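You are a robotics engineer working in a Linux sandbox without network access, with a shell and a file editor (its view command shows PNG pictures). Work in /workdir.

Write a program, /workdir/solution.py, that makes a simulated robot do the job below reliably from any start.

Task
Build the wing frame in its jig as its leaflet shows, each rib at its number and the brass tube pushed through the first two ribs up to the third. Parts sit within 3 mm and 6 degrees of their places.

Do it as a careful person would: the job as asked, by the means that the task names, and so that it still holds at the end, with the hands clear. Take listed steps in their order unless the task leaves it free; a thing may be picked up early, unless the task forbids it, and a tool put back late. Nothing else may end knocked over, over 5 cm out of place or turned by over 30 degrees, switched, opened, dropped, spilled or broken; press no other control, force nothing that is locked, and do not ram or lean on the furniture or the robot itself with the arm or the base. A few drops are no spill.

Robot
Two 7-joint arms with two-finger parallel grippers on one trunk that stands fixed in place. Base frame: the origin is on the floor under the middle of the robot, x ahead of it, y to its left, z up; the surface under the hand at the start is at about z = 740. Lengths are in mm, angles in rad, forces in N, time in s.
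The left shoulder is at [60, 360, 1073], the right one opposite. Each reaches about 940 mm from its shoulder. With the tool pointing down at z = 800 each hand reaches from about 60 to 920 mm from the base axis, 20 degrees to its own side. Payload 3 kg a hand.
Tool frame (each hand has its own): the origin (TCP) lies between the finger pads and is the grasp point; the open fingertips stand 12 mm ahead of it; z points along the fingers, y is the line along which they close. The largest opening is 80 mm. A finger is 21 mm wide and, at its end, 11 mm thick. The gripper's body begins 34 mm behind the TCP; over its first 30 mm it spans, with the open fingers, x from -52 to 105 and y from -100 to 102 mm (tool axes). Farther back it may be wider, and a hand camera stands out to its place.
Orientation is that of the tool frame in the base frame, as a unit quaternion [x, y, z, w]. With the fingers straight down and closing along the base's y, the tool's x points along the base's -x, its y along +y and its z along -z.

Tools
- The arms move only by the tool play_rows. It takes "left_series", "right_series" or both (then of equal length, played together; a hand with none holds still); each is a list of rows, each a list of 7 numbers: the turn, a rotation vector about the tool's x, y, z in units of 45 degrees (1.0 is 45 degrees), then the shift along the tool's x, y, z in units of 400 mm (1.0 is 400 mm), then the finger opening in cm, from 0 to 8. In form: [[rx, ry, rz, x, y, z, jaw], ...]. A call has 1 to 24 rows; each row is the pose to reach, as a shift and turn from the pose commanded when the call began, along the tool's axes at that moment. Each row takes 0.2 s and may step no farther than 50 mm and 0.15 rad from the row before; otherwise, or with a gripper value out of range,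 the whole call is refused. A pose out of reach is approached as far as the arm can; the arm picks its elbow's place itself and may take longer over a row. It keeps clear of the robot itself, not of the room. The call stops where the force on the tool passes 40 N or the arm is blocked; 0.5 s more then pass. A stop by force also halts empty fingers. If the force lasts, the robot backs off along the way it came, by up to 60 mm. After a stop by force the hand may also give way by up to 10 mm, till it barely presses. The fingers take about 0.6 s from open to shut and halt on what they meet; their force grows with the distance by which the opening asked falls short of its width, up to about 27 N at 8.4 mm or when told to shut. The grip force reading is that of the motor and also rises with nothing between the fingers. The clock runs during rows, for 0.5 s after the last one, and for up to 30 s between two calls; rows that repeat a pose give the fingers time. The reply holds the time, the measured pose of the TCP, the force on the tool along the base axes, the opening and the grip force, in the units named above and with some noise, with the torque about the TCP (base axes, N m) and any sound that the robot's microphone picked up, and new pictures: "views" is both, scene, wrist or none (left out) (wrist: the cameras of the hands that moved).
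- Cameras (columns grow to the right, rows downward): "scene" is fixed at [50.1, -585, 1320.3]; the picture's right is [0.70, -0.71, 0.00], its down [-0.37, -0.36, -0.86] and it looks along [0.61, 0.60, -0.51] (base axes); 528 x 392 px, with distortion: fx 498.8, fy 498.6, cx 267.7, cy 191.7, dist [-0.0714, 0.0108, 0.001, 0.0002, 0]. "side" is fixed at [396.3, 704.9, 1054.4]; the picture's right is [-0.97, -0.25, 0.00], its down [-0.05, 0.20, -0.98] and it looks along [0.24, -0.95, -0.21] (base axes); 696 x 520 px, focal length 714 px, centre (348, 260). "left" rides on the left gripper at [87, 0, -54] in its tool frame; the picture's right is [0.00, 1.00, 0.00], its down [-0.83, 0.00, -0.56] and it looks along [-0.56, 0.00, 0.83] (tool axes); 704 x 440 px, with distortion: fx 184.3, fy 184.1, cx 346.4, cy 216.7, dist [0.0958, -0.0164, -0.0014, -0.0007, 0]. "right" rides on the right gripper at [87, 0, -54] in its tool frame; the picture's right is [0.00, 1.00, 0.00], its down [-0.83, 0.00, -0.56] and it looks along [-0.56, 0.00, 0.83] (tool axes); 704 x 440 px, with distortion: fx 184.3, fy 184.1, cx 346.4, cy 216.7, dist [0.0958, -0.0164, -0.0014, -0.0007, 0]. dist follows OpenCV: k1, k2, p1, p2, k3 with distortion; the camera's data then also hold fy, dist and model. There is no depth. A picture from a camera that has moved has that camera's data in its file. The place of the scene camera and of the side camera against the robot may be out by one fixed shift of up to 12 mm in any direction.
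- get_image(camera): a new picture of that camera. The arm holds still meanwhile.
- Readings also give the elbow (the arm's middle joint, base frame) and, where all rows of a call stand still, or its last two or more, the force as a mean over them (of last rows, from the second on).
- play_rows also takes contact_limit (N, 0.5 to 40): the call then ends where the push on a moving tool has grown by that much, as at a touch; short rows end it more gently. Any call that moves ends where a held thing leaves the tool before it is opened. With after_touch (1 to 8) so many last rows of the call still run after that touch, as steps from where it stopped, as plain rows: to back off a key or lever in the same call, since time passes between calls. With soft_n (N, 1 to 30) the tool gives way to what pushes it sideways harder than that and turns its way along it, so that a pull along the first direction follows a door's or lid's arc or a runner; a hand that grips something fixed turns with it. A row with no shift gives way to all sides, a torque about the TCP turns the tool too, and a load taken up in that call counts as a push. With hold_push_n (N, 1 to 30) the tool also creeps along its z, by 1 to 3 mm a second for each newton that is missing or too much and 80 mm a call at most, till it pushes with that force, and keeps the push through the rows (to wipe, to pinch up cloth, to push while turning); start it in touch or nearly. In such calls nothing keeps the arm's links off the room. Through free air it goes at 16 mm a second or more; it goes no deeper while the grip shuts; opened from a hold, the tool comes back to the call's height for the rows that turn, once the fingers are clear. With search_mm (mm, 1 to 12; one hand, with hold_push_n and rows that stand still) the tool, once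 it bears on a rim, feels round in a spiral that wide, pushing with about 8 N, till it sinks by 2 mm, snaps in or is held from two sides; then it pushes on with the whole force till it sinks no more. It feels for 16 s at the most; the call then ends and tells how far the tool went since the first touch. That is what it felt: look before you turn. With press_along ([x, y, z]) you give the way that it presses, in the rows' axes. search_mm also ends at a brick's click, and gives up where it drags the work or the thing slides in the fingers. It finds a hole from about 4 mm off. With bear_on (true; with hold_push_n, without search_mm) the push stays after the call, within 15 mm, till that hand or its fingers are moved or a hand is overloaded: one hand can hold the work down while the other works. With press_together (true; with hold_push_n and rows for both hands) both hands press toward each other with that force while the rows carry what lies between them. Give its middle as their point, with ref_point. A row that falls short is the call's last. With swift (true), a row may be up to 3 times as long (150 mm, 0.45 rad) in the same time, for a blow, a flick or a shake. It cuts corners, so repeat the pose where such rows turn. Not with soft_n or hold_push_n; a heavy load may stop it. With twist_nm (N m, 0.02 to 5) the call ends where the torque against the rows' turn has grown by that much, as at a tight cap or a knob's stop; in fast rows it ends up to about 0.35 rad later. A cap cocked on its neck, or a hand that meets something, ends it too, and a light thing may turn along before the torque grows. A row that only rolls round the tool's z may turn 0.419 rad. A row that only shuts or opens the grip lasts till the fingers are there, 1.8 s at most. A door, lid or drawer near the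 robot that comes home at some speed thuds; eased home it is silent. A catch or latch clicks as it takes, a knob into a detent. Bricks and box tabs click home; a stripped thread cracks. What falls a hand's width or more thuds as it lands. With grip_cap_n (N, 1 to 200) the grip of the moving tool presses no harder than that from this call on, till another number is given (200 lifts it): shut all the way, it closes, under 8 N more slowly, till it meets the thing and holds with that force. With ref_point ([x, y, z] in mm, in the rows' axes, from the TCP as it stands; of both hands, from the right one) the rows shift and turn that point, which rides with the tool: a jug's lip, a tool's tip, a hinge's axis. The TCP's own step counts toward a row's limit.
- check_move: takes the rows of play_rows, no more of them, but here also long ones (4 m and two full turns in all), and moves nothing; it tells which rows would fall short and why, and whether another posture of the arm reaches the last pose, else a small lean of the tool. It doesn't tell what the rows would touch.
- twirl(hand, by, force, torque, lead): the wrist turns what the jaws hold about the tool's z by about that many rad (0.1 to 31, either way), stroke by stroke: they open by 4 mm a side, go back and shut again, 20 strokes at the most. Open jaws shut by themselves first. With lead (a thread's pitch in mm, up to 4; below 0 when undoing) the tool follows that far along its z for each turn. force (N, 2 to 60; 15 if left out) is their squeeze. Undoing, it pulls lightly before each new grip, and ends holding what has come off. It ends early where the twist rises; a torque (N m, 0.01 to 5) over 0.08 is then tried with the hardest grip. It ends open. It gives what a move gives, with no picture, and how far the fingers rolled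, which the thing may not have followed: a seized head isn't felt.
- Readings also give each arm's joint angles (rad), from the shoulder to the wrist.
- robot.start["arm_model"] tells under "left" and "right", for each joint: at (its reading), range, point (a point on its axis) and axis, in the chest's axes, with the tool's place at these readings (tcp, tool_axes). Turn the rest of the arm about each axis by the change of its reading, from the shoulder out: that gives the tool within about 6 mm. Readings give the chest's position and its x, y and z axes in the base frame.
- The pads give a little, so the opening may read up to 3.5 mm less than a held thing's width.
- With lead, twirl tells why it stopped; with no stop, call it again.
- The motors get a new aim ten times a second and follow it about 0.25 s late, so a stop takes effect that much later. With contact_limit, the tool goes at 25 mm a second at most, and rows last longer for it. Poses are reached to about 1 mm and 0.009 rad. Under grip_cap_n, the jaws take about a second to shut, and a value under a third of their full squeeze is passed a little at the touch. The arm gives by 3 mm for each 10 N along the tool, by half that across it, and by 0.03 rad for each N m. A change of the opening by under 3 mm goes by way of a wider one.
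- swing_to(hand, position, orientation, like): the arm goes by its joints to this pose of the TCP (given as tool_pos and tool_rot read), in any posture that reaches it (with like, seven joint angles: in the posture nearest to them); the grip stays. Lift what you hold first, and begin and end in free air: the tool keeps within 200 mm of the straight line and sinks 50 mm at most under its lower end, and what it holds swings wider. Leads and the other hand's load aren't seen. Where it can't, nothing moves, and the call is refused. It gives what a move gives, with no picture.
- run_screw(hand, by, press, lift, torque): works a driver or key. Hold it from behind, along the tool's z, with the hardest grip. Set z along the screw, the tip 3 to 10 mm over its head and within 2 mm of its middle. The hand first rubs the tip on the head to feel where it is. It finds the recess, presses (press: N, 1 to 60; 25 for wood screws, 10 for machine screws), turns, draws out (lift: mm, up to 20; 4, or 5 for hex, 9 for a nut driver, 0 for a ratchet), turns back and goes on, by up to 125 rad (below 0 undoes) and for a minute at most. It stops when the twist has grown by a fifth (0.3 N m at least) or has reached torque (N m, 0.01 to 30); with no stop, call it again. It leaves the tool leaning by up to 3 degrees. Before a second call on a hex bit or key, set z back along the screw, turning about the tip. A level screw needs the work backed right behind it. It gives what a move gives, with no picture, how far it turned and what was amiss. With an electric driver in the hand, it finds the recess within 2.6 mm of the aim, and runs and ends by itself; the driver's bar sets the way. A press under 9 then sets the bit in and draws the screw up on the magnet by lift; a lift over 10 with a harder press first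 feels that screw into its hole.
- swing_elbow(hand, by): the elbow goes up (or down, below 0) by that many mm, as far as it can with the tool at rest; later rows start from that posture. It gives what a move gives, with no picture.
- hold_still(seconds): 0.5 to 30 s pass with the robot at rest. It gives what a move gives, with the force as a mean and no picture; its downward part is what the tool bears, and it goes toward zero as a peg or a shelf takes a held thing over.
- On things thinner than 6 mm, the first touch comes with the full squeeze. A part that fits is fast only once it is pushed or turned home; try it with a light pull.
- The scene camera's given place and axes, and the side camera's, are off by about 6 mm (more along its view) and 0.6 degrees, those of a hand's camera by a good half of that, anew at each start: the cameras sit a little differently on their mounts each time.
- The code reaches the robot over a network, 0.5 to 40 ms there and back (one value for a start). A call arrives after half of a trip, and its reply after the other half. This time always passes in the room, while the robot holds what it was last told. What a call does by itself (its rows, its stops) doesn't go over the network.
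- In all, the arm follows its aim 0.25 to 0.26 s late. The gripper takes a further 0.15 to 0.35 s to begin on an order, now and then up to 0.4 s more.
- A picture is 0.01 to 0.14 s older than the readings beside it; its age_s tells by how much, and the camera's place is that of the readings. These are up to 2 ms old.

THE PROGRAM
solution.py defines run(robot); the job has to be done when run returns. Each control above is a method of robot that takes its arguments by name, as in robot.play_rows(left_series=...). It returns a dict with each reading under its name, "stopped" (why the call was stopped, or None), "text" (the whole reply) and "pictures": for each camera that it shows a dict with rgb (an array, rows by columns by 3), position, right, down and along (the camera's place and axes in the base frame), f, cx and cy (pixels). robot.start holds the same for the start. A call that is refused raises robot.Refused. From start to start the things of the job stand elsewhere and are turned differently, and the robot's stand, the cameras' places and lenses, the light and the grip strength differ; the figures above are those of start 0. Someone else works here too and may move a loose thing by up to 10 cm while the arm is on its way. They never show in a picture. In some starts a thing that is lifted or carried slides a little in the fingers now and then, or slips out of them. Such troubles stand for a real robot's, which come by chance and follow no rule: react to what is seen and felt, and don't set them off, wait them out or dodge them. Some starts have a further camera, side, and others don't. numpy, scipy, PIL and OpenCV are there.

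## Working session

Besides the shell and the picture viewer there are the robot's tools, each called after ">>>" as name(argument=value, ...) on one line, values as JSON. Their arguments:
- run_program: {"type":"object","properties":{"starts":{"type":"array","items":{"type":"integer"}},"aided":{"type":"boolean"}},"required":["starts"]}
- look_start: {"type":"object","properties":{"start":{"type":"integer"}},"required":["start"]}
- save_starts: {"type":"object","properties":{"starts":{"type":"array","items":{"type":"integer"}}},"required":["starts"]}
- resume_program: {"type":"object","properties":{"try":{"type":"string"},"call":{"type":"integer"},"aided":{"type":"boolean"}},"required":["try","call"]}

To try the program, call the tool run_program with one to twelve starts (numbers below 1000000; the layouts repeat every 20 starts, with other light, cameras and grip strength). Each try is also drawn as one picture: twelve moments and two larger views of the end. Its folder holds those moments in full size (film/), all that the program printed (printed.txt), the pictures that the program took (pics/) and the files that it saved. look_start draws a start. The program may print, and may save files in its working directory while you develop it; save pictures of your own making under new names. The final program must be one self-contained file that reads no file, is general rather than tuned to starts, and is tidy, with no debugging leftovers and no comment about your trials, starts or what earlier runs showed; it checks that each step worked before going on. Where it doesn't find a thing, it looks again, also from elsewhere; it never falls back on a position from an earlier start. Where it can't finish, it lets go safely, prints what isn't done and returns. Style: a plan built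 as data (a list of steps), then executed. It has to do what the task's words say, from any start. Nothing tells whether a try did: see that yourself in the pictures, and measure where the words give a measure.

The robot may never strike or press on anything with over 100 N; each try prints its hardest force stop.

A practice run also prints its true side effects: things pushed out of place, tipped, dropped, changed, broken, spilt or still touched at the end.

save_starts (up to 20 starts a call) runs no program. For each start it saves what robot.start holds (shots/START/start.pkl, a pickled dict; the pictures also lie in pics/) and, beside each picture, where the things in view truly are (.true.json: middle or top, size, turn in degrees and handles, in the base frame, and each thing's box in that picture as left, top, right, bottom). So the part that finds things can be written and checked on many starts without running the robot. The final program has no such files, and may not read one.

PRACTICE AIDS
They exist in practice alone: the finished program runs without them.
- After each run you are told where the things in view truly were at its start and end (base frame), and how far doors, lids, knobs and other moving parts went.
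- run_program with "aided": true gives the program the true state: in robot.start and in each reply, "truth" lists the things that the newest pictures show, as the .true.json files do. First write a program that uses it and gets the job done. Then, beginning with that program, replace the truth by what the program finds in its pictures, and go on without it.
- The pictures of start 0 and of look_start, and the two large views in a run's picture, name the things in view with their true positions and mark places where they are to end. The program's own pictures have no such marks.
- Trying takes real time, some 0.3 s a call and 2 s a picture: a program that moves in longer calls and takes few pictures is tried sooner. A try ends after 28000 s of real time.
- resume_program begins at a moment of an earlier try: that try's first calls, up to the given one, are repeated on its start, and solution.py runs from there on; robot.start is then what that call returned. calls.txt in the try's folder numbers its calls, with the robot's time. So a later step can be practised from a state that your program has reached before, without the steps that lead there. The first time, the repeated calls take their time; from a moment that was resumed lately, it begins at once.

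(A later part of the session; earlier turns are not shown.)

```bash
cd /workdir; cat src/f_grip.py src/g_steps.py
```

```text
# ---------------------------------------------------------------- choosing grips

@dataclass(frozen=True)
class Handling:
    """How a kind of part is gripped. spots: (along, height) in its frame, the best first."""
    spots: tuple
    rolls: tuple
    force: float


HANDLING = {
    "block": Handling(((-3, 15), (-3, 18), (-17, 18), (12, 18)), (0, 5, -5, 10, -10, 14, -14), 12),
    "strip": Handling(((-54.8, 9.5), (-10.8, 9.5), (77.2, 9.5)), (0, 3, -3, 6, -6, 9, -9, 12, -12, 15, -15), 20),
    "rib": Handling(((19.5, 19.5),), (0,), 20),
    "tube": Handling(((18, 2), (16.5, 2), (18, 8.5)), (0, 5, -5, 10, -10), 20),
}
LEANS = (0, 8, -8, 16, -16, 24, -24)
PLAYS = (1.2, 1.6, 2.5, 4.0, 6.0)
RELEASE = 4.0


@dataclass
class Grip:
    """pick: the tool's pose in the part's frame; hold: the part's pose in the tool's frame once gripped."""
    hand: Hand
    pick: np.ndarray
    hold: np.ndarray
    opening: float
    cost: float


def width_of(part):
    return part.shape.high[1] - part.shape.low[1]


def choose_grip(bench, part, source, stations):
    """The best grip that takes the part from the source pose to all the stations, or None."""
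    handling, half = HANDLING[part.kind], part.shape.high[2] / 2
    releasing = gripper_shape(round(width_of(part) + RELEASE))
    options = []
    for hand, (rank, (along, height)), flip, lean in itertools.product(
            bench.hands, enumerate(handling.spots), (0, 180), LEANS):
        square = tool_pose((along, 0, height), flip, lean)
        spare = min(hand.spare_reach(station @ square) for station in stations)
        for roll in handling.rolls if spare > 3 else ():
            pick = pose((0, 0, half), x=roll) @ moved(square, (0, 0, -half))
            least = min(spare, hand.spare_reach(source @ pick))
            cost = 3 * rank + flip / 45 + (1.0 if part.kind == "tube" else 0.3) * abs(lean) + 0.8 * abs(roll) + 0.3 * max(0, 25 - least)
            if least > 3:
                across = width_of(part) + 2 * half * np.sin(np.radians(abs(roll)))
                options.append(Grip(hand, pick, inverse(square), across, cost))
    best = None
    for grip in sorted(options, key=lambda option: option.cost):
        if best and best.cost < grip.cost + 20 / PLAYS[-1]:
            break
        plays = list(itertools.takewhile(lambda play: bench.fits(
            gripper_shape(round(grip.opening + 2 * play)), source @ grip.pick, min(0.7 * play, 3.0), part), PLAYS))
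        if plays and all(bench.fits(releasing, station @ inverse(grip.hold), 0.8, part) for station in stations):
            grip.opening += 2 * plays[-1]
            grip.cost += 20 / plays[-1]
            best = grip if not best or grip.cost < best.cost else best
    return best


@dataclass
class Rake:
    """Open fingers that go down behind a part at start and pull it along to end."""
    hand: Hand
    start: np.ndarray
    end: np.ndarray
    opening: float


def choose_rake(bench, part, shift):
    """A way to pull the part by the shift along its y, or None.

    Where the fingers cannot get behind the part, they drag it by its top for a short way first.
    """
    side, half = np.sign(shift), width_of(part) / 2
    opening, alongs = (WIDE, (-25, 25, 0)) if part.kind == "strip" else (30, (0,))
    fingers = gripper_shape(round(opening))
    for behind, lean, facing, hand, along, level in itertools.product(
            (True, False), (0, 8, 16, 20, 25, 30), (1, -1), bench.hands, alongs, (-1, 3, 5, 7)):
        def tool_at(back):
            return tool_pose((along, -side * back, level), -90 * side * facing, lean * facing) @ pose((-10.9 * facing, 0, -12))
        if level > part.shape.high[2] - 2 or hand.spare_reach(part.pose @ tool_at(half + 4)) < 5:
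            continue
        touch = next(back for back in np.arange(half + 8, -half, -0.5)
                     if distance(fingers, tool_at(back - 0.5), part.shape, np.eye(4), 1) <= 0)
        if behind and touch < 0.7 * half:
            continue
        stroke = abs(shift) if behind else min(abs(shift), 22)
        start, end = (part.pose @ tool_at(back) for back in (max(touch, half - 3) + 2, touch - stroke))
        if all(bench.fits(fingers, between(start, end, share), 1.2, part) for share in np.linspace(0, 1, 6)):
            note("rake", hand.side, behind, lean, facing, along, level, touch)
            return Rake(hand, start, end, opening)
    return None


@dataclass
class Route:
    """How a part gets to its place: raked into reach first, or set down on the way, where need be."""
    grip: Grip
    rake: Rake = None
    rest: np.ndarray = None


def rests_for(bench, part):
    """Where the part can be set down for a new grip."""
    if part.kind == "block":
        return [bench.jig.pose @ pose((x, y, 0), z=turn)
                for x, y, turn in ((-13, 3, -90), (-15, -19, 90), (42, -16, -90), (42, -16, 90))]
    if part.kind == "tube":
        return [bench.rack.pose @ pose((-48, 0, 22), z=90)]
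    return []


def choose_route(bench, part, stations):
    """The least awkward way to take the part to the stations."""
    toward = -np.sign(part.pose[0, 1])
    targets = [(0.0, stations, None)]
    rests = rests_for(bench, part)
    if all(np.linalg.norm((rest - part.pose)[:3, 3]) > 15 for rest in rests):
        onward = [(choose_grip(bench, part, rest, stations), rest) for rest in rests]
        targets += [(6 + grip.cost, [rest], rest) for grip, rest in onward if grip]
    options = []
    for shift in range(0, 60, 4):
        if options and min(option[0] for option in options) < 10 + 4 * (shift > 0) + 0.05 * shift:
            break
        if shift == 4:
            continue
        source = part.pose @ pose((0, toward * shift, 0))
        if shift and (part.kind in ("rib", "tube") or not bench.fits(part.shape, moved(source, (0, 0, 2.5)), 1, part)):
            break
        for extra, goals, rest in targets:
            grip = choose_grip(bench, part, source, goals)
            if grip:
                options.append((grip.cost + extra + 8 * (shift > 0) + 0.05 * shift, shift, Route(grip, None, rest)))
    for cost, shift, route in sorted(options, key=lambda option: option[0]):
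        route.rake = choose_rake(bench, part, toward * shift) if shift else None
        if route.rake or not shift:
            note("route", part.name, cost, shift, route.rest is not None, describe(route.grip))
            return route
    raise Setback(f"there is no room to grip the {part.name}")


# ---------------------------------------------------------------- handling the parts

IN_HAND = (2.0, 0.3, 2.0, 0.3, 2.0, 0.3)


def glance(bench, hand, tool, rise=75.0, enough=3):
    """Pictures from above a pose of the tool and from both sides of it."""
    return bench.look_from(hand, [moved(tool @ pose((-20, aside, 0)), (0, 0, up))
                                  for up, asides in ((rise, (60, -60, 0)), (rise + 45, (-110, 110, 30, -30)))
                                  for aside in asides], enough)


def study(bench, part, route):
    """Takes a close look at the part and its neighbours."""
    views = glance(bench, route.grip.hand, part.pose @ route.grip.pick)
    share = bench.fit(views, part, ASKEW if part.kind == "tube" else LYING)
    if share < 0.6:
        raise Setback(f"the {part.name} is not where it was")
    for other in bench.known(part, bench.leaflet, bench.jig, *bench.built):
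        if distance(part.shape, part.pose, other.bulk, other.pose, 25) < 25:
            bench.fit(views, other, STANDING if other.kind == "fixture" else LYING)


def rake(bench, part, stroke):
    hand = stroke.hand
    bench.travel(hand, moved(stroke.start, (0, 0, 35)), stroke.opening)
    hand.settle_on(moved(stroke.start, (0, 0, 14)))
    touched = hand.feel(stroke.start, 2.0, 1.5)
    blocked = touched and (hand.tool - stroke.start)[2, 3] > 2.5
    note("behind", touched, (hand.tool - stroke.start)[:3, 3], hand.force)
    if not touched:
        hand.settle_on(stroke.start)
    if not blocked:
        stopped = hand.feel(moved(stroke.end, (0, 0, (hand.aim - stroke.start)[2, 3])), 6.0, 2.0)
        note("raked", stopped, (hand.tool - stroke.start)[:3, 3], (stroke.end - stroke.start)[:3, 3], hand.force)
        part.pose = moved(part.pose, (hand.tool - stroke.start)[:3, 3] * (0.8, 0.8, 0))
    hand.go(hand.aim @ pose((0, 0, -40)))
    if blocked:
        raise Setback(f"the fingers found no room behind the {part.name}")


def make_room(bench, part):
    """Pulls a strip toward the front of the stick holder as far as there is room."""
    toward = -np.sign(part.pose[0, 1])
    free = list(itertools.takewhile(
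        lambda shift: bench.fits(part.shape, part.pose @ pose((0, toward * shift, 1.5)), 1, part), range(14)))
    stroke = choose_rake(bench, part, toward * (free[-1] - 1)) if len(free) > 6 else None
    if stroke:
        rake(bench, part, stroke)


def pick(bench, part, grip):
    hand, tool = grip.hand, part.pose @ grip.pick
    above = tool @ pose((0, 0, grip.pick[2, 3] - part.shape.high[2] - 20))
    bench.travel(hand, moved(above, (0, 0, 15)), round(grip.opening))
    hand.settle_on(above)
    if hand.feel(tool, 2.5, 1.5):
        note("blocked", inverse(tool) @ hand.tool, hand.force)
        hand.go(above)
        raise Setback(f"the fingers met something beside the {part.name}")
    hand.settle_on(tool)
    middle = (grip.pick[0, 3], 0, part.shape.high[2] / 2)
    slip = apply(inverse(hand.tool) @ part.pose, middle) - apply(grip.hold, middle)
    hand.set_jaw(0, grip_cap_n=HANDLING[part.kind].force)
    note("gripped", part.name, hand.gap, slip, hand.force)
    if not -4 < hand.gap - width_of(part) < 1.5 or hand.gap < 0.7:
        hand.set_jaw(round(grip.opening))
        hand.go(above)
        raise Setback(f"the fingers missed the {part.name}")
    hand.load, hand.hold = part, moved(grip.hold, slip * (1, 0, 1))
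    hand.go(moved(hand.aim, (0, 0, 35)), step=10.0)


def check_hold(bench, hand):
    """Looks at the jig and at the held part."""
    view, part = hand.look(), hand.load
    if bench.fit([view], bench.jig, (2, 2, 0.5, 0.05, 0.05, 1)) < 0.6:
        raise Setback("the jig is not where it was")
    share = bench.fit([view], part, IN_HAND)
    note("HOLD", part.name, share, inverse(hand.tool @ hand.hold) @ part.pose, hand.gap)
    part.pose = hand.tool @ hand.hold


def let_go(hand):
    part = hand.load
    hand.load = None
    hand.set_jaw(width_of(part) + RELEASE)
    hand.go(moved(hand.aim, (0, 0, 35)), step=10.0)


def set_down(bench, hand, rest):
    tool = rest @ inverse(hand.hold)
    bench.travel(hand, moved(tool, (0, 0, 40)))
    hand.settle_on(moved(tool, (0, 0, 24)))
    hand.feel(moved(tool, (0, 0, -1.5)), 1.5, 1.5)
    note("set down", inverse(rest) @ hand.load.pose, hand.force)
    let_go(hand)


ENTRY = {"tip block": 14, "lower spar": 22, "leading edge": 16, "trailing edge": 10, "upper spar": 9}
POKES = ((0, 0), (1, 0), (-1, 0), (0, 1), (0, -1), (2, 0), (-2, 0))


def seat(bench, hand):
    part = hand.load
    bench.travel(hand, moved(bench.home(part) @ inverse(hand.hold), (0, 0, 32)))
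    check_hold(bench, hand)
    home = bench.home(part)
    for along, across in POKES:
        tool = home @ pose((along, across, 0)) @ inverse(hand.hold)
        hand.settle_on(moved(tool, (0, 0, ENTRY.get(part.name, 12))))
        note("above", inverse(home) @ part.pose)
        hand.press(-UP, 4.5, ENTRY.get(part.name, 12) + 3)
        off = inverse(home) @ part.pose
        note("poke", along, across, off, hand.force @ home[:3, :3])
        if off[2, 3] < 1.8:
            break
    let_go(hand)


# How far the tube stands out beyond its place when it meets ribs 1 and 2, and when the fingers have to let go.
AT_FIRST_RIB, AT_SECOND_RIB, LET_GO_AT = 88.0, 44.0, 59.5


def thread(bench, hand):
    """Feeds the held tube through ribs 1 and 2 as far as the fingers have room."""
    part = hand.load

    def tool_at(out, aside=0.0, up=0.0):
        return bench.home(part) @ pose((out, aside, up + 0.2)) @ inverse(hand.hold)

    bench.travel(hand, moved(tool_at(AT_FIRST_RIB + 7), (0, 0, 30)))
    check_hold(bench, hand)
    hand.go(tool_at(AT_FIRST_RIB + 7), step=12)
    for face, end in ((AT_FIRST_RIB, AT_SECOND_RIB + 3), (AT_SECOND_RIB, LET_GO_AT - inverse(hand.hold)[0, 3])):
        for aside, up in POKES:
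            hand.settle_on(tool_at(face + 3, aside, up))
            note("before", face, inverse(bench.home(part)) @ part.pose, hand.force)
            stopped = hand.feel(tool_at(end, aside, up), 1.5, 0.8)
            note("fed", stopped, inverse(bench.home(part)) @ part.pose, hand.force)
            if not stopped:
                break
    let_go(hand)


def push_home(bench, hand, part):
    """Pushes the tube's end with the shut fingers till its other end is at rib 3."""
    def tool_at(out):
        return bench.home(part) @ tool_pose((TUBE_HALF + 10.9 + out, 0, 6.5))

    out = (inverse(bench.home(part)) @ part.pose)[0, 3]
    bench.travel(hand, moved(tool_at(out + 6), (0, 0, 30)), 0)
    hand.go(tool_at(out + 6), step=12)
    hand.settle_on(tool_at(out + 4))
    for end in (3, 0.3):
        stopped = hand.feel(tool_at(end), 1.5, 1.0)
        note("pushed", stopped, inverse(tool_at(0)) @ hand.tool, hand.force)
    hand.go(tool_at(8), moved(tool_at(8), (0, 0, 35)), step=10)


def fit_tube(bench, part):
    hand = fetch(bench, part, [bench.home(part) @ pose((out, 0, 0)) for out in (AT_SECOND_RIB - 2, AT_FIRST_RIB + 7)])
    thread(bench, hand)
    push_home(bench, hand, part)
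    confirm(bench, hand, part)


def confirm(bench, hand, part):
    views = glance(bench, hand, moved(hand.aim, (0, 0, -35)), 60, 2)
    part.pose = bench.home(part)
    bench.fit(views, bench.jig, (2, 2, 0.5, 0.05, 0.05, 1))
    share = bench.fit(views, part, (3, 3, 3, 3, 3, 3))
    note("PLACED", part.name, share, inverse(bench.home(part)) @ part.pose)
    bench.built.append(part)


def fetch(bench, part, stations):
    """Gets the part into a hand that can take it to the stations; gives that hand."""
    for _ in range(5):
        study(bench, part, choose_route(bench, part, stations))
        route = choose_route(bench, part, stations)
        if route.rake:
            rake(bench, part, route.rake)
            continue
        pick(bench, part, route.grip)
        if route.rest is None:
            return route.grip.hand
        set_down(bench, route.grip.hand, route.rest)
    raise Setback(f"the {part.name} could not be brought into reach")


def lay(bench, part):
    hand = fetch(bench, part, [bench.home(part)])
    seat(bench, hand)
    confirm(bench, hand, part)
```

```bash
cd /workdir; cat dev/hook.py dev/notes.py dev/layouts.py dev/off.py dev/t18.py dev/ed.py dev/log.sh; ls runs shots
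```

```text
import pickle, traceback
SEEN = {}; BENCH = []
ALIAS = {"wing jig": "jig", "brass joiner tube": "tube", **{o + " rib": f"rib {k + 1}" for k, o in enumerate("first second third fourth fifth sixth seventh".split())}}
def watch(truth):
    truth = truth["things"] if isinstance(truth, dict) else truth
    B = BENCH[0]
    for t in truth:
        if "centre" not in t: continue
        name = ALIAS.get(t["name"], t["name"].replace("balsa ", "")); c = np.array(t["centre"], float)
        mid = lambda th: apply(th.pose, (th.shape.low + th.shape.high) / 2)
        if name == "spruce spar":
            if B.things["lower spar"].pose is None: continue
            name = min(("lower spar", "upper spar"), key=lambda n: np.linalg.norm(mid(B.things[n]) - c))
        th = B.things.get(name); old = SEEN.get(name); new = np.r_[c, t.get("yaw", 0), t.get("tilt", 0)]
        held = any(h.load is th for h in B.hands) and th is not None
        if held: note("T-held", name, (c - mid(th)) @ th.pose[:3, :3], new[3:])
        elif old is not None and (np.linalg.norm(old[:3] - c) > 2.5 or abs(old[4] - new[4]) > 2): note("T-moved", name, old, new)
        else:
            if old is not None: continue
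        SEEN[name] = new
class Spy:
    def __init__(self, robot): self.r = robot; self.start = robot.start
    def __getattr__(self, name):
        f = getattr(self.r, name)
        def g(**k):
            CALLS[0] += 1
            rep = f(**k)
            if rep.get("stopped") and "as much as was asked" not in rep["stopped"]: note("stopped", rep["stopped"])
            if "sound" in rep["text"].lower() or "heard" in rep["text"].lower(): note("SOUND", [l for l in rep["text"].split("\n") if "sound" in l.lower() or "heard" in l.lower()])
            if rep.get("truth") and name == "get_image": watch(rep["truth"])
            return rep
        return g
def save(bench, tag):
    st = dict(poses={n: t.pose for n, t in bench.things.items()}, built=[t.name for t in bench.built], calls=CALLS[0],
              hands=[dict(aim=h.aim, tool=h.tool, gap=h.gap, jaw=h.jaw, mount_error=h.mount_error, hold=h.hold, load=h.load and h.load.name) for h in bench.hands])
    pickle.dump(st, open("state_%d.pkl" % CALLS[0], "wb")); note("STATE", tag)
def restore(robot, path):
    st = pickle.load(open(path, "rb")); spy = Spy(robot)
    spy.start = {f'{s}_{k}': v for s in ('left', 'right') for k, v in dict(tool_pos=[0, 0, 0], tool_rot=[0, 1, 0, 0], finger_gap=80, ft_force=[0, 0, 0]).items()}
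    bench = Bench(spy); CALLS[0] = st["calls"]; bench.calibrated = True
    for n, p in st["poses"].items(): bench.things[n].pose = p
    bench.built = [bench.things[n] for n in st["built"]]
    for h, d in zip(bench.hands, st["hands"]):
        h.__dict__.update(d); h.load = d["load"] and bench.things[d["load"]]
    return bench
_seat = seat
def seat(bench, hand):
    save(bench, "seat " + hand.load.name); return _seat(bench, hand)
RESUME = None
def run(robot):
    bench = restore(robot, RESUME) if RESUME else Bench(Spy(robot))
    BENCH.append(bench)
    try:
        if not RESUME: bench.survey()
        main(bench)
    except Exception:
        note(traceback.format_exc())
    for hand in bench.hands:
        hand.go(moved(hand.aim, (0, 0, 60)))
        bench.travel(hand, hand.rest)
def main(bench):
    for name in NAMES:
        part = bench.things[name]
        if part in bench.built: continue
        holding = [h for h in bench.hands if h.load]
        if holding:
            seat(bench, holding[0]); confirm(bench, holding[0], part); continue
        for attempt in range(2):
            try:
                if name == "trailing edge": make_room(bench, bench.things["upper spar"])
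                save(bench, "lay " + name); (fit_tube if name == "tube" else lay)(bench, part); break
            except Setback as e:
                note("SETBACK", name, e)
                for h in bench.hands:
                    if h.load: note("still holding", h.gap); h.look()
                    if h.load and h.gap > 1: raise
                    h.load = None; h.go(moved(h.aim, (0, 0, 50)))
                if "no room to grip" in str(e): break
                bench.survey()
    views = []
    for hand in bench.hands[:1]:
        for y in (130, 20, -90):
            views += bench.look_from(hand, [bench.jig.pose @ pose((0, y, 0)) @ camera_pose(*v) for v in JIG_VIEWS[1:4]])
    bench.fit(views, bench.jig, STANDING)
    for part in bench.built:
        share = bench.fit(views, part, (3, 3, 3, 5, 3, 3)); note("FINAL", part.name, share, inverse(bench.home(part)) @ part.pose)


import time as _time
_T0 = _time.time()
def _fmt(a):
    if isinstance(a, np.ndarray) and a.shape == (4, 4):
        return "[%.2f %.2f %.2f | %.2f %.2f %.2f]" % (*a[:3, 3], *Rotation.from_matrix(a[:3, :3]).as_euler("ZYX", degrees=True)[::-1])
    if isinstance(a, (np.ndarray, list, tuple)):
        return "(" + " ".join(_fmt(b) for b in a) + ")"
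    if isinstance(a, (float, np.floating)):
        return "%.2f" % a
    return str(a)
LOG = open("log.txt", "w")
QUIET = set()
def note(*a):
    if a[0] not in QUIET:
        print("%4.0f #%d" % (_time.time() - _T0, CALLS[0]), *map(_fmt, a), file=LOG, flush=True)
CALLS = [0]
def describe(g):
    e = Rotation.from_matrix((inverse(g.hold) @ DOWN)[:3, :3]).as_euler('ZYX', degrees=True); r = np.degrees(np.linalg.norm(untwist(g.pick @ g.hold)[3:]))
    return '%s%s x%.0f z%.1f l%.0f r%.0f o%.0f c%.0f' % (g.hand.side[0].upper(), 'f' if abs(e[0]) > 90 else '', *inverse(g.hold)[[0, 2], 3], -e[1], r, g.opening, g.cost)
from off import *
import re,ast
def truths():
    D={}
    for l in open('/workdir/all.txt'):
        if l.startswith('====='): cur=int(l.split()[1]);D[cur]={}
        else:
            m=re.match(r'\s+(.*?) (\[.*?\]) (\[.*?\]) (\S+) (\[.*\])',l)
            D[cur].setdefault(m[1],[]).append((np.array(ast.literal_eval(m[2])),float(m[4])))
    return D
D=truths()
class Rb: start={f'{s}_{k}':v for s in('left','right') for k,v in dict(tool_pos=[430,470 if s=='left' else -470,1010],tool_rot=[0,1,0,0],finger_gap=80,ft_force=[0,0,0]).items()}
ORD='first second third fourth fifth sixth seventh'.split(); SLOT={5:0,3:1,7:2,1:3,4:4,6:5,2:6}
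def bench(S,n):
    pose=S.pose; d=D[n]; B=S.Bench(Rb); K=B.things
    c,y=d['wing jig'][0]; B.jig.pose=pose((c[0],c[1],754.2),z=y+90)
    jx,jy=(589,-170) if n==0 else c[:2]
    B.leaflet.pose=pose((jx+249.5,jy+90,740))
    c,y=d['balsa trailing edge'][0]; B.rack.pose=pose((c[0],c[1],740),z=y+90)@pose((-48,0,0))
    for nm,x in (('trailing edge',48),('leading edge',21),('lower spar',-2),('upper spar',-25)): K[nm].pose=B.rack.pose@pose((x,0,18),z=90)
    c,y=d['balsa tip block'][0]; K['tip block'].pose=pose((c[0],c[1],740),z=y+90)
    c,y=d['brass joiner tube'][0]; y=y if y>0 else y+180; K['tube'].pose=pose(c,z=y,y=-12 if n in(8,13) else 0)
    for k in range(7):
        if ORD[k]+' rib' in d:
            c,y=d[ORD[k]+' rib'][0]; t=K[f'rib {k+1}']; mid=(t.shape.low+t.shape.high)[0]/2
            B.holder.pose=pose((c[0],c[1],740),z=y)@pose((-S.SLOTS[SLOT[k+1]],15.5-mid,0)); break
    for k in range(7): K[f'rib {k+1}'].pose=B.holder.pose@pose((S.SLOTS[SLOT[k+1]],-15.5,12),z=90)
    return B
import sys,json,glob,os,pickle,types,time
import numpy as np, cv2
from PIL import Image
np.set_printoptions(precision=2,suppress=True,linewidth=170)
def src(chunks='abcde'):
    return ''.join(open(f).read() for f in sorted(glob.glob('/workdir/src/*.py')) if os.path.basename(f)[0] in chunks)
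def mod(chunks='abcdefgh'):
    m=types.ModuleType('sol'); sys.modules['sol']=m; t=src(chunks)+open('/workdir/dev/notes.py').read().replace('open("log.txt", "w")','__import__("sys").stdout'); open('/tmp/sol.py','w').write(t); exec(compile(t,'/tmp/sol.py','exec'),m.__dict__); return m
MOUNT=None
def views(S,run,hands=None,gap=80):
    hands=hands or {s:types.SimpleNamespace(side=s,gap=gap,tool=None,mount_error=np.eye(4)) for s in ('left','right')}
    M=S.twist(np.array([87,0,-53.4,-0.467,-0.468,1.519])); out=[]
    for f in sorted(glob.glob(run+'/pics/*.png')):
        n=os.path.basename(f)[:-4]; side=n.split('_')[1]
        if side not in hands or n.startswith('000'): continue
        p=json.load(open(f[:-4]+'.json')); p['rgb']=np.array(Image.open(f).convert('RGB'))
        G=S.pose(p['position']); G[:3,:3]=np.transpose([p['right'],p['down'],p['along']])
        hands[side].tool=G@S.inverse(M)
        v=S.View(hands[side],p); v.name=n; out.append(v)
    return out
def grid(ims,cols,f='/workdir/pics/sheet.png'):
    ims=[np.clip(i,0,255).astype(np.uint8) for i in ims]; h=max(i.shape[0] for i in ims); w=max(i.shape[1] for i in ims)
    ims=[np.pad(i,((0,h+2-i.shape[0]),(0,w+2-i.shape[1]),(0,0))) for i in ims]
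    while len(ims)%cols: ims.append(0*ims[0])
    Image.fromarray(np.vstack([np.hstack(ims[i:i+cols]) for i in range(0,len(ims),cols)])).save(f)
def overlay(S,v,things,others=(),sc=2,mask=False):
    im=cv2.resize((255*(v.rgb/255.)**0.75).astype(np.uint8),None,fx=sc,fy=sc,interpolation=cv2.INTER_CUBIC)
    if mask:
        m=cv2.resize(v.clear,None,fx=sc,fy=sc,interpolation=cv2.INTER_NEAREST); im[m==0]=(im[m==0]*[1,.6,1]).astype(np.uint8)
    for t in things:
        smp=S.outline_samples(v,t,[o for o in others if o is not t]); p,px,n,g=S.find_edges(v,t,smp,2,False)
        uv=v.project(S.apply(t.pose,p)); g=g&(abs(np.sum((px-uv)*n,1))<1)
        for u,k in zip(uv,g): cv2.circle(im,tuple(np.round((u+.5)*sc-.5).astype(int)),1,(0,255,255) if k else (255,0,0),-1)
    return im
from layouts import *
S=mod('abcdef'); pose=S.pose
out=[]
S.note=lambda *a: out.append(' '.join(map(S._fmt,a[1:])))
for n in map(int,sys.argv[1:]):
    B=bench(S,n); K=B.things; t0=time.time(); out.clear()
    for nm in ['tip block','lower spar','leading edge','trailing edge',*[f'rib {k}' for k in range(1,8)],'upper spar','tube']:
        p=K[nm]; home=B.jig.pose@p.home
        st=[home] if nm!='tube' else [home@pose((x,0,0)) for x in (42,95)]
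        if nm=='trailing edge': K['upper spar'].pose=K['upper spar'].pose@pose((0,10,0))
        if nm[:3] in os.environ.get('W','tip lea tra tub'):
            try:
                r=S.choose_route(B,p,st)
                if r.rake and nm=='trailing edge': p.pose=p.pose@pose((0,12,0)); S.choose_route(B,p,st)
                if r.rest is not None: p.pose=r.rest; S.choose_route(B,p,st)
            except S.Setback as e: out.append('FAIL '+nm)
        p.pose=home; B.built.append(p)
    print(n,'%.0fs'%(time.time()-t0),' | '.join(out).replace('.00','').replace('False ','').replace(' edge',''),flush=True)
def sub(f,a,b,n=1):
    import glob
    f=glob.glob('/workdir/src/'+f+'_*.py')[0] if len(f)==1 else f
    s=open(f).read(); assert a in s,(f,a); open(f,'w').write(s.replace(a,b) if n==0 else s.replace(a,b,n))
def cut(f,a,b,new):
    import glob
    f=glob.glob('/workdir/src/'+f+'_*.py')[0] if len(f)==1 else f
    s=open(f).read(); i=s.index(a); j=s.index(b,i+1) if b else len(s); open(f,'w').write(s[:i]+new+s[j:])
# usage: log.sh run [pattern to drop]
cut -c1-${W:-170} /workdir/runs/$1*/log.txt | grep -v -E "^ *[0-9]+ #[0-9]+ (${2:-spot|fit|face})"
runs:
002_start0
003_start0
004_start0
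005_start0
006_start0
009_start1
009_start13
009_start16
010_start1
011_start1
012_start1
013_start2
014_start2
015_start2
016_start2
017_start2
018_start2
019_start2
020_start2
021_start2
022_start3
022_start4
022_start5
022_start6
022_start7
022_start9
023_start2

shots:
0
1
10
11
12
13
14
15
16
17
18
19
2
3
4
5
6
7
8
9
```

View /workdir/start0/pics/000_scene.png

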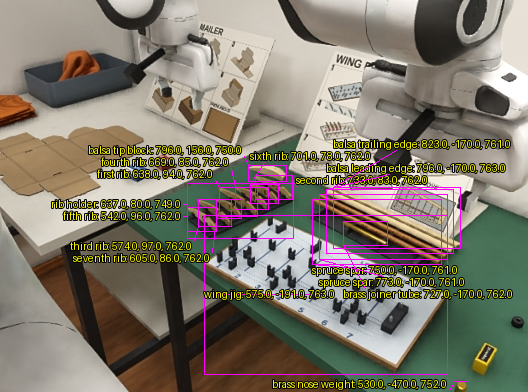

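```bash
cd /workdir; ls runs/022_start3 shots/1 shots/1/pics; sed -n 1,45p all.txt | cut -c1-200; sh dev/log.sh 022_start3 'spot|fit|face|press|T-held' | head -120
```

```text
runs/022_start3:
calls.txt
film
film.png
log.txt
pics
printed.txt
solution.py
state_109.pkl
state_127.pkl
state_152.pkl
state_185.pkl
state_221.pkl
state_260.pkl
state_310.pkl
state_327.pkl
state_343.pkl
state_361.pkl
state_383.pkl
state_402.pkl
state_42.pkl
state_425.pkl
state_445.pkl
state_472.pkl
state_491.pkl
state_520.pkl
state_539.pkl
state_566.pkl
state_585.pkl
state_614.pkl
state_632.pkl
state_657.pkl
state_694.pkl

shots/1:
pics
start.pkl

shots/1/pics:
000_left.json
000_left.png
000_left.true.json
000_right.json
000_right.png
000_right.true.json
000_scene.json
000_scene.png
000_scene.true.json
000_side.json
000_side.png
000_side.true.json
===== 0 [571.4, 175.8, 984.9] [519.7, -371.7, 1037.0] [0.1, -0.0, 1073.3] ['scene', 'right', 'left', 'side'] 184.3 (440, 704, 3) [  50.1 -585.  1320.3]
   balsa leading edge [796.0, -170.0, 763.0] [294.0, 8.0, 10.0] -90.0 [758.0, 768.0]
   balsa tip block [796.0, 156.0, 750.0] [30.0, 103.0, 20.0] 8.0 [740.0, 760.0]
   balsa trailing edge [823.0, -170.0, 761.0] [294.0, 16.0, 6.0] -90.0 [758.0, 763.0]
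   brass joiner tube [727.0, -170.0, 762.0] [100.0, 8.0, 8.0] -90.0 [758.0, 766.0]
   brass nose weight [530.0, -470.0, 752.0] [14.0, 14.0, 24.0] -90.0 [740.0, 764.0]
   fifth rib [542.0, 96.0, 762.0] [4.0, 100.0, 20.0] -6.0 [752.0, 772.0]
   first rib [638.0, 94.0, 762.0] [4.0, 132.0, 20.0] -6.0 [752.0, 772.0]
   fourth rib [669.0, 85.0, 762.0] [4.0, 108.0, 20.0] -6.0 [752.0, 772.0]
   rib holder [637.0, 80.0, 749.0] [220.0, 86.0, 19.0] -6.0 [740.0, 759.0]
   second rib [733.0, 83.0, 762.0] [4.0, 124.0, 20.0] -6.0 [752.0, 772.0]
   seventh rib [605.0, 86.0, 762.0] [4.0, 84.0, 20.0] -6.0 [752.0, 772.0]
   sixth rib [701.0, 78.0, 762.0] [4.0, 92.0, 20.0] -6.0 [752.0, 772.0]
   spruce spar [750.0, -170.0, 761.0] [294.0, 8.0, 6.0] -90.0 [758.0, 764.0]
   spruce spar [773.0, -170.0, 761.0] [294.0, 8.0, 6.0] -90.0 [758.0, 764.0]
   third rib [574.0, 97.0, 762.0] [4.0, 116.0, 20.0] -6.0 [752.0, 772.0]
   wing jig [575.0, -191.0, 763.0] [374.0, 192.0, 47.0] -83.0 [740.0, 787.0]
===== 1 [570.3, 304.3, 1029.9] [591.0, -246.8, 1032.8] [-0.0, -0.0, 1073.1] ['scene', 'right', 'left', 'side'] 184.3 (440, 704, 3) [ 938.4 -403.1 1552.4]
   balsa leading edge [846.0, -70.0, 763.0] [294.0, 8.0, 10.0] -90.0 [758.0, 768.0]
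   balsa tip block [823.0, 250.0, 750.0] [30.0, 103.0, 20.0] 17.0 [740.0, 760.0]
   balsa trailing edge [873.0, -70.0, 761.0] [294.0, 16.0, 6.0] -90.0 [758.0, 763.0]
   brass joiner tube [755.0, -15.0, 744.0] [100.0, 8.0, 8.0] 91.0 [740.0, 748.0]
   brass nose weight [580.0, -370.0, 752.0] [14.0, 14.0, 24.0] -90.0 [740.0, 764.0]
   fifth rib [542.0, 237.0, 762.0] [4.0, 100.0, 20.0] -8.0 [752.0, 772.0]
   first rib [638.0, 231.0, 762.0] [4.0, 132.0, 20.0] -8.0 [752.0, 772.0]
   fourth rib [669.0, 221.0, 762.0] [4.0, 108.0, 20.0] -8.0 [752.0, 772.0]
   rib holder [636.0, 216.0, 749.0] [220.0, 86.0, 19.0] -8.0 [740.0, 759.0]
   second rib [733.0, 216.0, 762.0] [4.0, 124.0, 20.0] -8.0 [752.0, 772.0]
   seventh rib [605.0, 224.0, 762.0] [4.0, 84.0, 20.0] -8.0 [752.0, 772.0]
   sixth rib [700.0, 212.0, 762.0] [4.0, 92.0, 20.0] -8.0 [752.0, 772.0]
   spruce spar [800.0, -70.0, 761.0] [294.0, 8.0, 6.0] -90.0 [758.0, 764.0]
   spruce spar [823.0, -70.0, 761.0] [294.0, 8.0, 6.0] -90.0 [758.0, 764.0]
   third rib [574.0, 236.0, 762.0] [4.0, 116.0, 20.0] -8.0 [752.0, 772.0]
   wing jig [639.0, -70.0, 763.0] [374.0, 192.0, 47.0] -90.0 [740.0, 787.0]
===== 2 [480.9, 63.8, 1014.4] [469.5, -287.2, 982.8] [0.1, -0.1, 1073.0] ['scene', 'right', 'left', 'side'] 184.3 (440, 704, 3) [ 570.8  548.7 1417.1]
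   balsa leading edge [746.0, -220.0, 763.0] [294.0, 8.0, 10.0] -90.0 [758.0, 768.0]
   balsa tip block [721.0, 39.0, 750.0] [30.0, 103.0, 20.0] -15.0 [740.0, 760.0]
   balsa trailing edge [773.0, -220.0, 761.0] [294.0, 16.0, 6.0] -90.0 [758.0, 763.0]
   brass joiner tube [677.0, -220.0, 762.0] [100.0, 8.0, 8.0] -90.0 [758.0, 766.0]
   brass nose weight [480.0, -520.0, 752.0] [14.0, 14.0, 24.0] -90.0 [740.0, 764.0]
   fifth rib [447.0, 112.0, 762.0] [4.0, 100.0, 20.0] -16.0 [752.0, 772.0]
   first rib [542.0, 94.0, 762.0] [4.0, 132.0, 20.0] -16.0 [752.0, 772.0]
   fourth rib [571.0, 79.0, 762.0] [4.0, 108.0, 20.0] -16.0 [752.0, 772.0]
   rib holder [538.0, 79.0, 749.0] [220.0, 86.0, 19.0] -16.0 [740.0, 759.0]
   second rib [634.0, 66.0, 762.0] [4.0, 124.0, 20.0] -16.0 [752.0, 772.0]
  70 #42 mount right [0.31 0.01 5.49 | -0.00 -0.02 -0.22]
  73 #42 mount left [3.14 0.68 -1.13 | 0.05 0.28 0.10]
  94 #42 STATE lay tip block
 101 #42 route tip block 35.73 0 True Lf x-17 z18.0 l8 r0 o42 c16
 118 #51 route tip block 35.73 0 True Lf x-17 z18.0 l8 r0 o42 c16
 128 #68 gripped tip block 29.70 (0.06 0.63 -0.54) (0.06 -0.29 0.19)
 146 #79 set down [0.11 0.08 -0.06 | 0.02 -0.05 0.26] (-0.40 0.30 0.30)
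 149 #81 route tip block 14.00 0 False R x-17 z18.0 l0 r0 o35 c14
 157 #87 T-moved tip block (809.00 211.00 750.00 21.00 0.00) (624.00 -137.00 764.00 0.00 0.00)
 162 #91 route tip block 18.50 0 False R x-17 z18.0 l0 r0 o33 c18
 172 #108 gripped tip block 29.60 (-0.02 0.26 -0.17) (-0.12 -0.12 0.20)
 174 #109 STATE seat tip block
 180 #111 HOLD tip block 0.90 [-2.14 0.29 -0.37 | -0.00 -0.00 0.11] 29.60
 187 #118 above [0.56 -0.32 13.71 | 0.23 -0.21 -0.04]
 192 #121 poke 0 0 [1.62 0.21 0.57 | 0.23 -0.09 0.08] (-0.77 0.01 3.86)
 196 #125 T-moved tip block (625.00 -265.00 809.00 -90.00 0.00) (625.00 -265.00 777.00 -90.00 0.00)
 199 #127 PLACED tip block 0.94 [-0.38 0.64 0.08 | 0.10 0.09 0.27]
 199 #127 STATE lay lower spar
 201 #127 route lower spar 14.90 0 False R x-55 z9.5 l0 r0 o11 c15
 212 #134 route lower spar 14.69 0 False R x-55 z9.5 l0 r0 o11 c15
 222 #151 gripped lower spar 7.00 (-0.13 0.10 -0.11) (0.08 -0.11 0.02)
 224 #152 STATE seat lower spar
 228 #155 HOLD lower spar 0.91 [-0.00 0.26 -0.52 | -0.02 -0.76 -0.10] 7.00
 233 #162 above [-0.18 -1.14 21.94 | 0.04 -0.03 0.05]
 237 #166 poke 0 0 [-0.46 -1.25 12.38 | 0.04 0.46 -0.27] (-0.19 1.08 4.56)
 242 #173 above [0.70 -0.17 22.87 | -0.21 0.05 0.37]
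 249 #179 poke 1 0 [0.80 0.15 0.21 | -0.12 -0.52 0.05] (0.14 -0.19 4.52)
 253 #183 T-moved lower spar (605.00 -103.00 801.00 -90.00 0.00) (605.00 -102.00 770.00 -90.00 0.00)
 255 #185 PLACED lower spar 0.97 [-0.30 0.51 0.59 | 0.11 -0.24 -0.03]
 255 #185 STATE lay leading edge
 258 #185 rake right True 16 1 -25 5 5.50
 258 #185 route leading edge 15.84 16 False R x-55 z9.5 l0 r3 o21 c7
 268 #191 rake right True 16 1 -25 5 5.50
 268 #191 route leading edge 15.90 16 False R x-55 z9.5 l0 r3 o21 c7
 275 #200 behind False (0.01 -0.31 0.36) (-0.20 -0.20 -0.20)
 277 #202 raked False (-17.99 0.49 0.16) (-18.00 0.14 0.00) (0.00 -0.30 0.30)
 278 #203 route leading edge 7.58 0 False R x-55 z9.5 l0 r3 o21 c8
 281 #205 T-moved leading edge (831.00 -109.00 763.00 -90.00 0.00) (815.00 -108.00 763.00 -90.00 0.00)
 285 #209 route leading edge 7.04 0 False R x-55 z9.5 l0 r3 o21 c7
 293 #220 gripped leading edge 7.10 (0.78 -0.30 -0.11) (-0.08 -0.11 0.27)
 294 #221 STATE seat leading edge
 299 #224 HOLD leading edge 0.83 [-0.00 0.19 0.06 | -0.02 -0.02 -0.15] 7.10
 304 #231 above [-0.16 -0.44 16.10 | -0.35 -0.08 0.03]
 309 #235 poke 0 0 [-0.53 -0.17 0.78 | -0.43 -0.16 -0.14] (0.36 -0.66 4.04)
 313 #239 T-moved leading edge (570.00 -103.00 803.00 -87.00 0.00) (571.00 -103.00 772.00 -87.00 0.00)
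 316 #241 PLACED leading edge 0.98 [2.36 0.49 0.18 | 2.84 -0.07 -0.00]
 316 #241 rake right True 0 1 -25 -1 4.00
 324 #251 behind False (0.30 0.07 0.27) (-0.30 0.80 0.20)
 328 #259 raked False (-10.90 0.17 0.37) (-11.00 0.08 0.00) (-0.80 0.40 -0.80)
 329 #260 STATE lay trailing edge
 331 #260 rake right True 30 -1 -25 -1 10.00
 331 #260 route trailing edge 16.13 48 False R x-55 z9.5 l0 r3 o28 c6
 334 #262 T-moved upper spar (785.00 -108.00 761.00 -90.00 0.00) (776.00 -108.00 761.00 -90.00 0.00)
 340 #266 rake right True 30 -1 -25 -1 10.00
 340 #266 route trailing edge 16.13 48 False R x-55 z9.5 l0 r3 o28 c6
 347 #275 behind False (-0.47 -0.60 0.15) (-0.50 -0.70 -0.20)
 353 #284 raked False (-49.77 0.50 -0.15) (-50.00 0.36 -0.01) (1.00 0.40 0.30)
 354 #285 route trailing edge 7.99 0 False R x-55 z9.5 l0 r3 o28 c8
 358 #288 T-moved trailing edge (858.00 -109.00 761.00 -90.00 0.00) (811.00 -108.00 761.00 -90.00 0.00)
 362 #292 route trailing edge 5.73 0 False R x-55 z9.5 l0 r3 o28 c6
 372 #309 gripped trailing edge 14.80 (-0.20 -0.83 -0.27) (-0.05 0.20 0.03)
 373 #310 STATE seat trailing edge
 376 #312 HOLD trailing edge 0.92 [-0.31 0.38 -0.92 | -0.01 -0.08 -0.15] 14.80
 381 #319 above [0.21 0.35 9.99 | 0.17 -0.11 0.05]
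 383 #321 poke 0 0 [0.11 -0.55 0.93 | 0.16 0.06 0.05] (-0.62 0.94 3.93)
 387 #325 T-moved trailing edge (690.00 -104.00 801.00 -98.00 3.00) (690.00 -103.00 770.00 -98.00 0.00)
 390 #327 PLACED trailing edge 0.97 [0.98 0.28 0.36 | -0.39 -0.13 -0.04]
 390 #327 STATE lay rib 1
 390 #327 route rib 1 3.33 0 False L x20 z19.5 l0 r0 o16 c3
 401 #336 route rib 1 5.00 0 False L x20 z19.5 l0 r0 o12 c5
 406 #342 gripped rib 1 3.50 (0.29 0.18 -0.33) (0.10 0.13 0.10)
 409 #343 STATE seat rib 1
 414 #345 HOLD rib 1 0.84 [0.28 0.02 0.01 | -0.05 -0.06 -0.15] 3.50
 419 #352 above [-0.47 -0.15 11.15 | 0.13 -0.05 -0.07]
 424 #355 poke 0 0 [-0.48 -0.22 0.45 | 0.01 -0.05 0.05] (0.70 0.08 4.34)
 429 #359 T-moved rib 1 (635.00 40.00 808.00 -90.00 0.00) (635.00 40.00 777.00 -90.00 0.00)
 431 #361 PLACED rib 1 0.91 [0.75 -0.31 0.24 | -0.47 0.05 -0.31]
 431 #361 STATE lay rib 2
 431 #361 route rib 2 3.33 0 False L x20 z19.5 l0 r0 o16 c3
 440 #368 route rib 2 3.33 0 False L x20 z19.5 l0 r0 o16 c3
 449 #382 gripped rib 2 3.50 (0.01 0.04 -0.42) (-0.13 0.14 0.03)
 451 #383 STATE seat rib 2
 458 #386 HOLD rib 2 0.76 [1.02 0.19 -0.19 | -0.07 0.46 -0.09] 3.50
 463 #393 above [-0.19 0.51 12.24 | 0.11 -0.17 -0.35]
 468 #396 poke 0 0 [-0.46 0.07 0.40 | -0.01 -0.28 -0.35] (0.13 -0.11 4.10)
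 472 #400 T-moved rib 2 (634.00 -4.00 808.00 -90.00 0.00) (634.00 -4.00 777.00 -90.00 0.00)
 474 #402 PLACED rib 2 0.90 [0.78 0.16 0.17 | -0.72 0.12 -0.25]
 474 #402 STATE lay rib 3
 474 #402 route rib 3 3.33 0 False R x20 z19.5 l0 r0 o16 c3
 486 #412 route rib 3 3.33 0 False R x20 z19.5 l0 r0 o16 c3
 493 #424 gripped rib 3 3.60 (-0.32 0.32 0.21) (0.07 -0.11 0.12)
 495 #425 STATE seat rib 3
 501 #428 HOLD rib 3 0.86 [-0.70 0.15 0.26 | -0.05 -0.39 -0.02] 3.60
 505 #435 above [0.09 0.15 12.20 | -0.13 -0.28 0.35]
 511 #439 poke 0 0 [0.33 -0.37 -0.77 | 0.10 -0.17 0.35] (-0.56 0.68 4.42)
 515 #443 T-moved rib 3 (630.00 -47.00 809.00 -90.00 0.00) (631.00 -48.00 777.00 -90.00 0.00)
 517 #445 PLACED rib 3 0.96 [-0.59 -0.06 0.41 | -0.16 0.02 0.31]
 517 #445 STATE lay rib 4
 517 #445 route rib 4 3.33 0 False L x20 z19.5 l0 r0 o16 c3
 527 #454 route rib 4 3.33 0 False L x20 z19.5 l0 r0 o16 c3
 536 #471 gripped rib 4 3.20 (0.25 -0.65 -0.80) (0.05 0.00 0.45)
 537 #472 STATE seat rib 4
 543 #475 HOLD rib 4 0.75 [-0.23 0.03 -0.29 | -0.03 -0.09 0.00] 3.20
 547 #482 above [-0.55 0.07 11.61 | 0.11 -0.19 0.33]
 552 #485 poke 0 0 [-0.07 -0.31 1.52 | 0.11 0.16 -0.01] (0.07 0.47 4.55)
 556 #489 T-moved rib 4 (629.00 -91.00 808.00 -89.00 0.00) (629.00 -92.00 777.00 -90.00 0.00)
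 558 #491 PLACED rib 4 0.89 [0.46 -0.60 0.23 | -1.06 0.09 0.20]
 558 #491 STATE lay rib 5
 559 #491 route rib 5 3.33 0 False R x20 z19.5 l0 r0 o16 c3
 570 #502 route rib 5 3.33 0 False R x20 z19.5 l0 r0 o16 c3
 579 #519 gripped rib 5 2.90 (0.65 0.27 1.02) (0.06 0.19 0.07)
 581 #520 STATE seat rib 5
 586 #523 HOLD rib 5 0.81 [0.29 0.18 0.07 | -0.05 -0.03 -0.04] 2.90
 590 #530 above [-0.20 0.09 11.94 | 0.34 -0.08 -0.02]
 594 #533 poke 0 0 [0.37 -0.02 -0.94 | 0.34 0.26 -0.02] (-0.58 -0.31 4.64)
 598 #537 T-moved rib 5 (628.00 -135.00 809.00 -90.00 0.00) (627.00 -136.00 777.00 -90.00 0.00)
 601 #539 PLACED rib 5 0.95 [0.11 -0.03 0.15 | -0.47 0.08 0.13]
 601 #539 STATE lay rib 6
 601 #539 route rib 6 5.73 0 False L x20 z19.5 l8 r0 o16 c6
 610 #548 route rib 6 5.73 0 False L x20 z19.5 l8 r0 o16 c6
```

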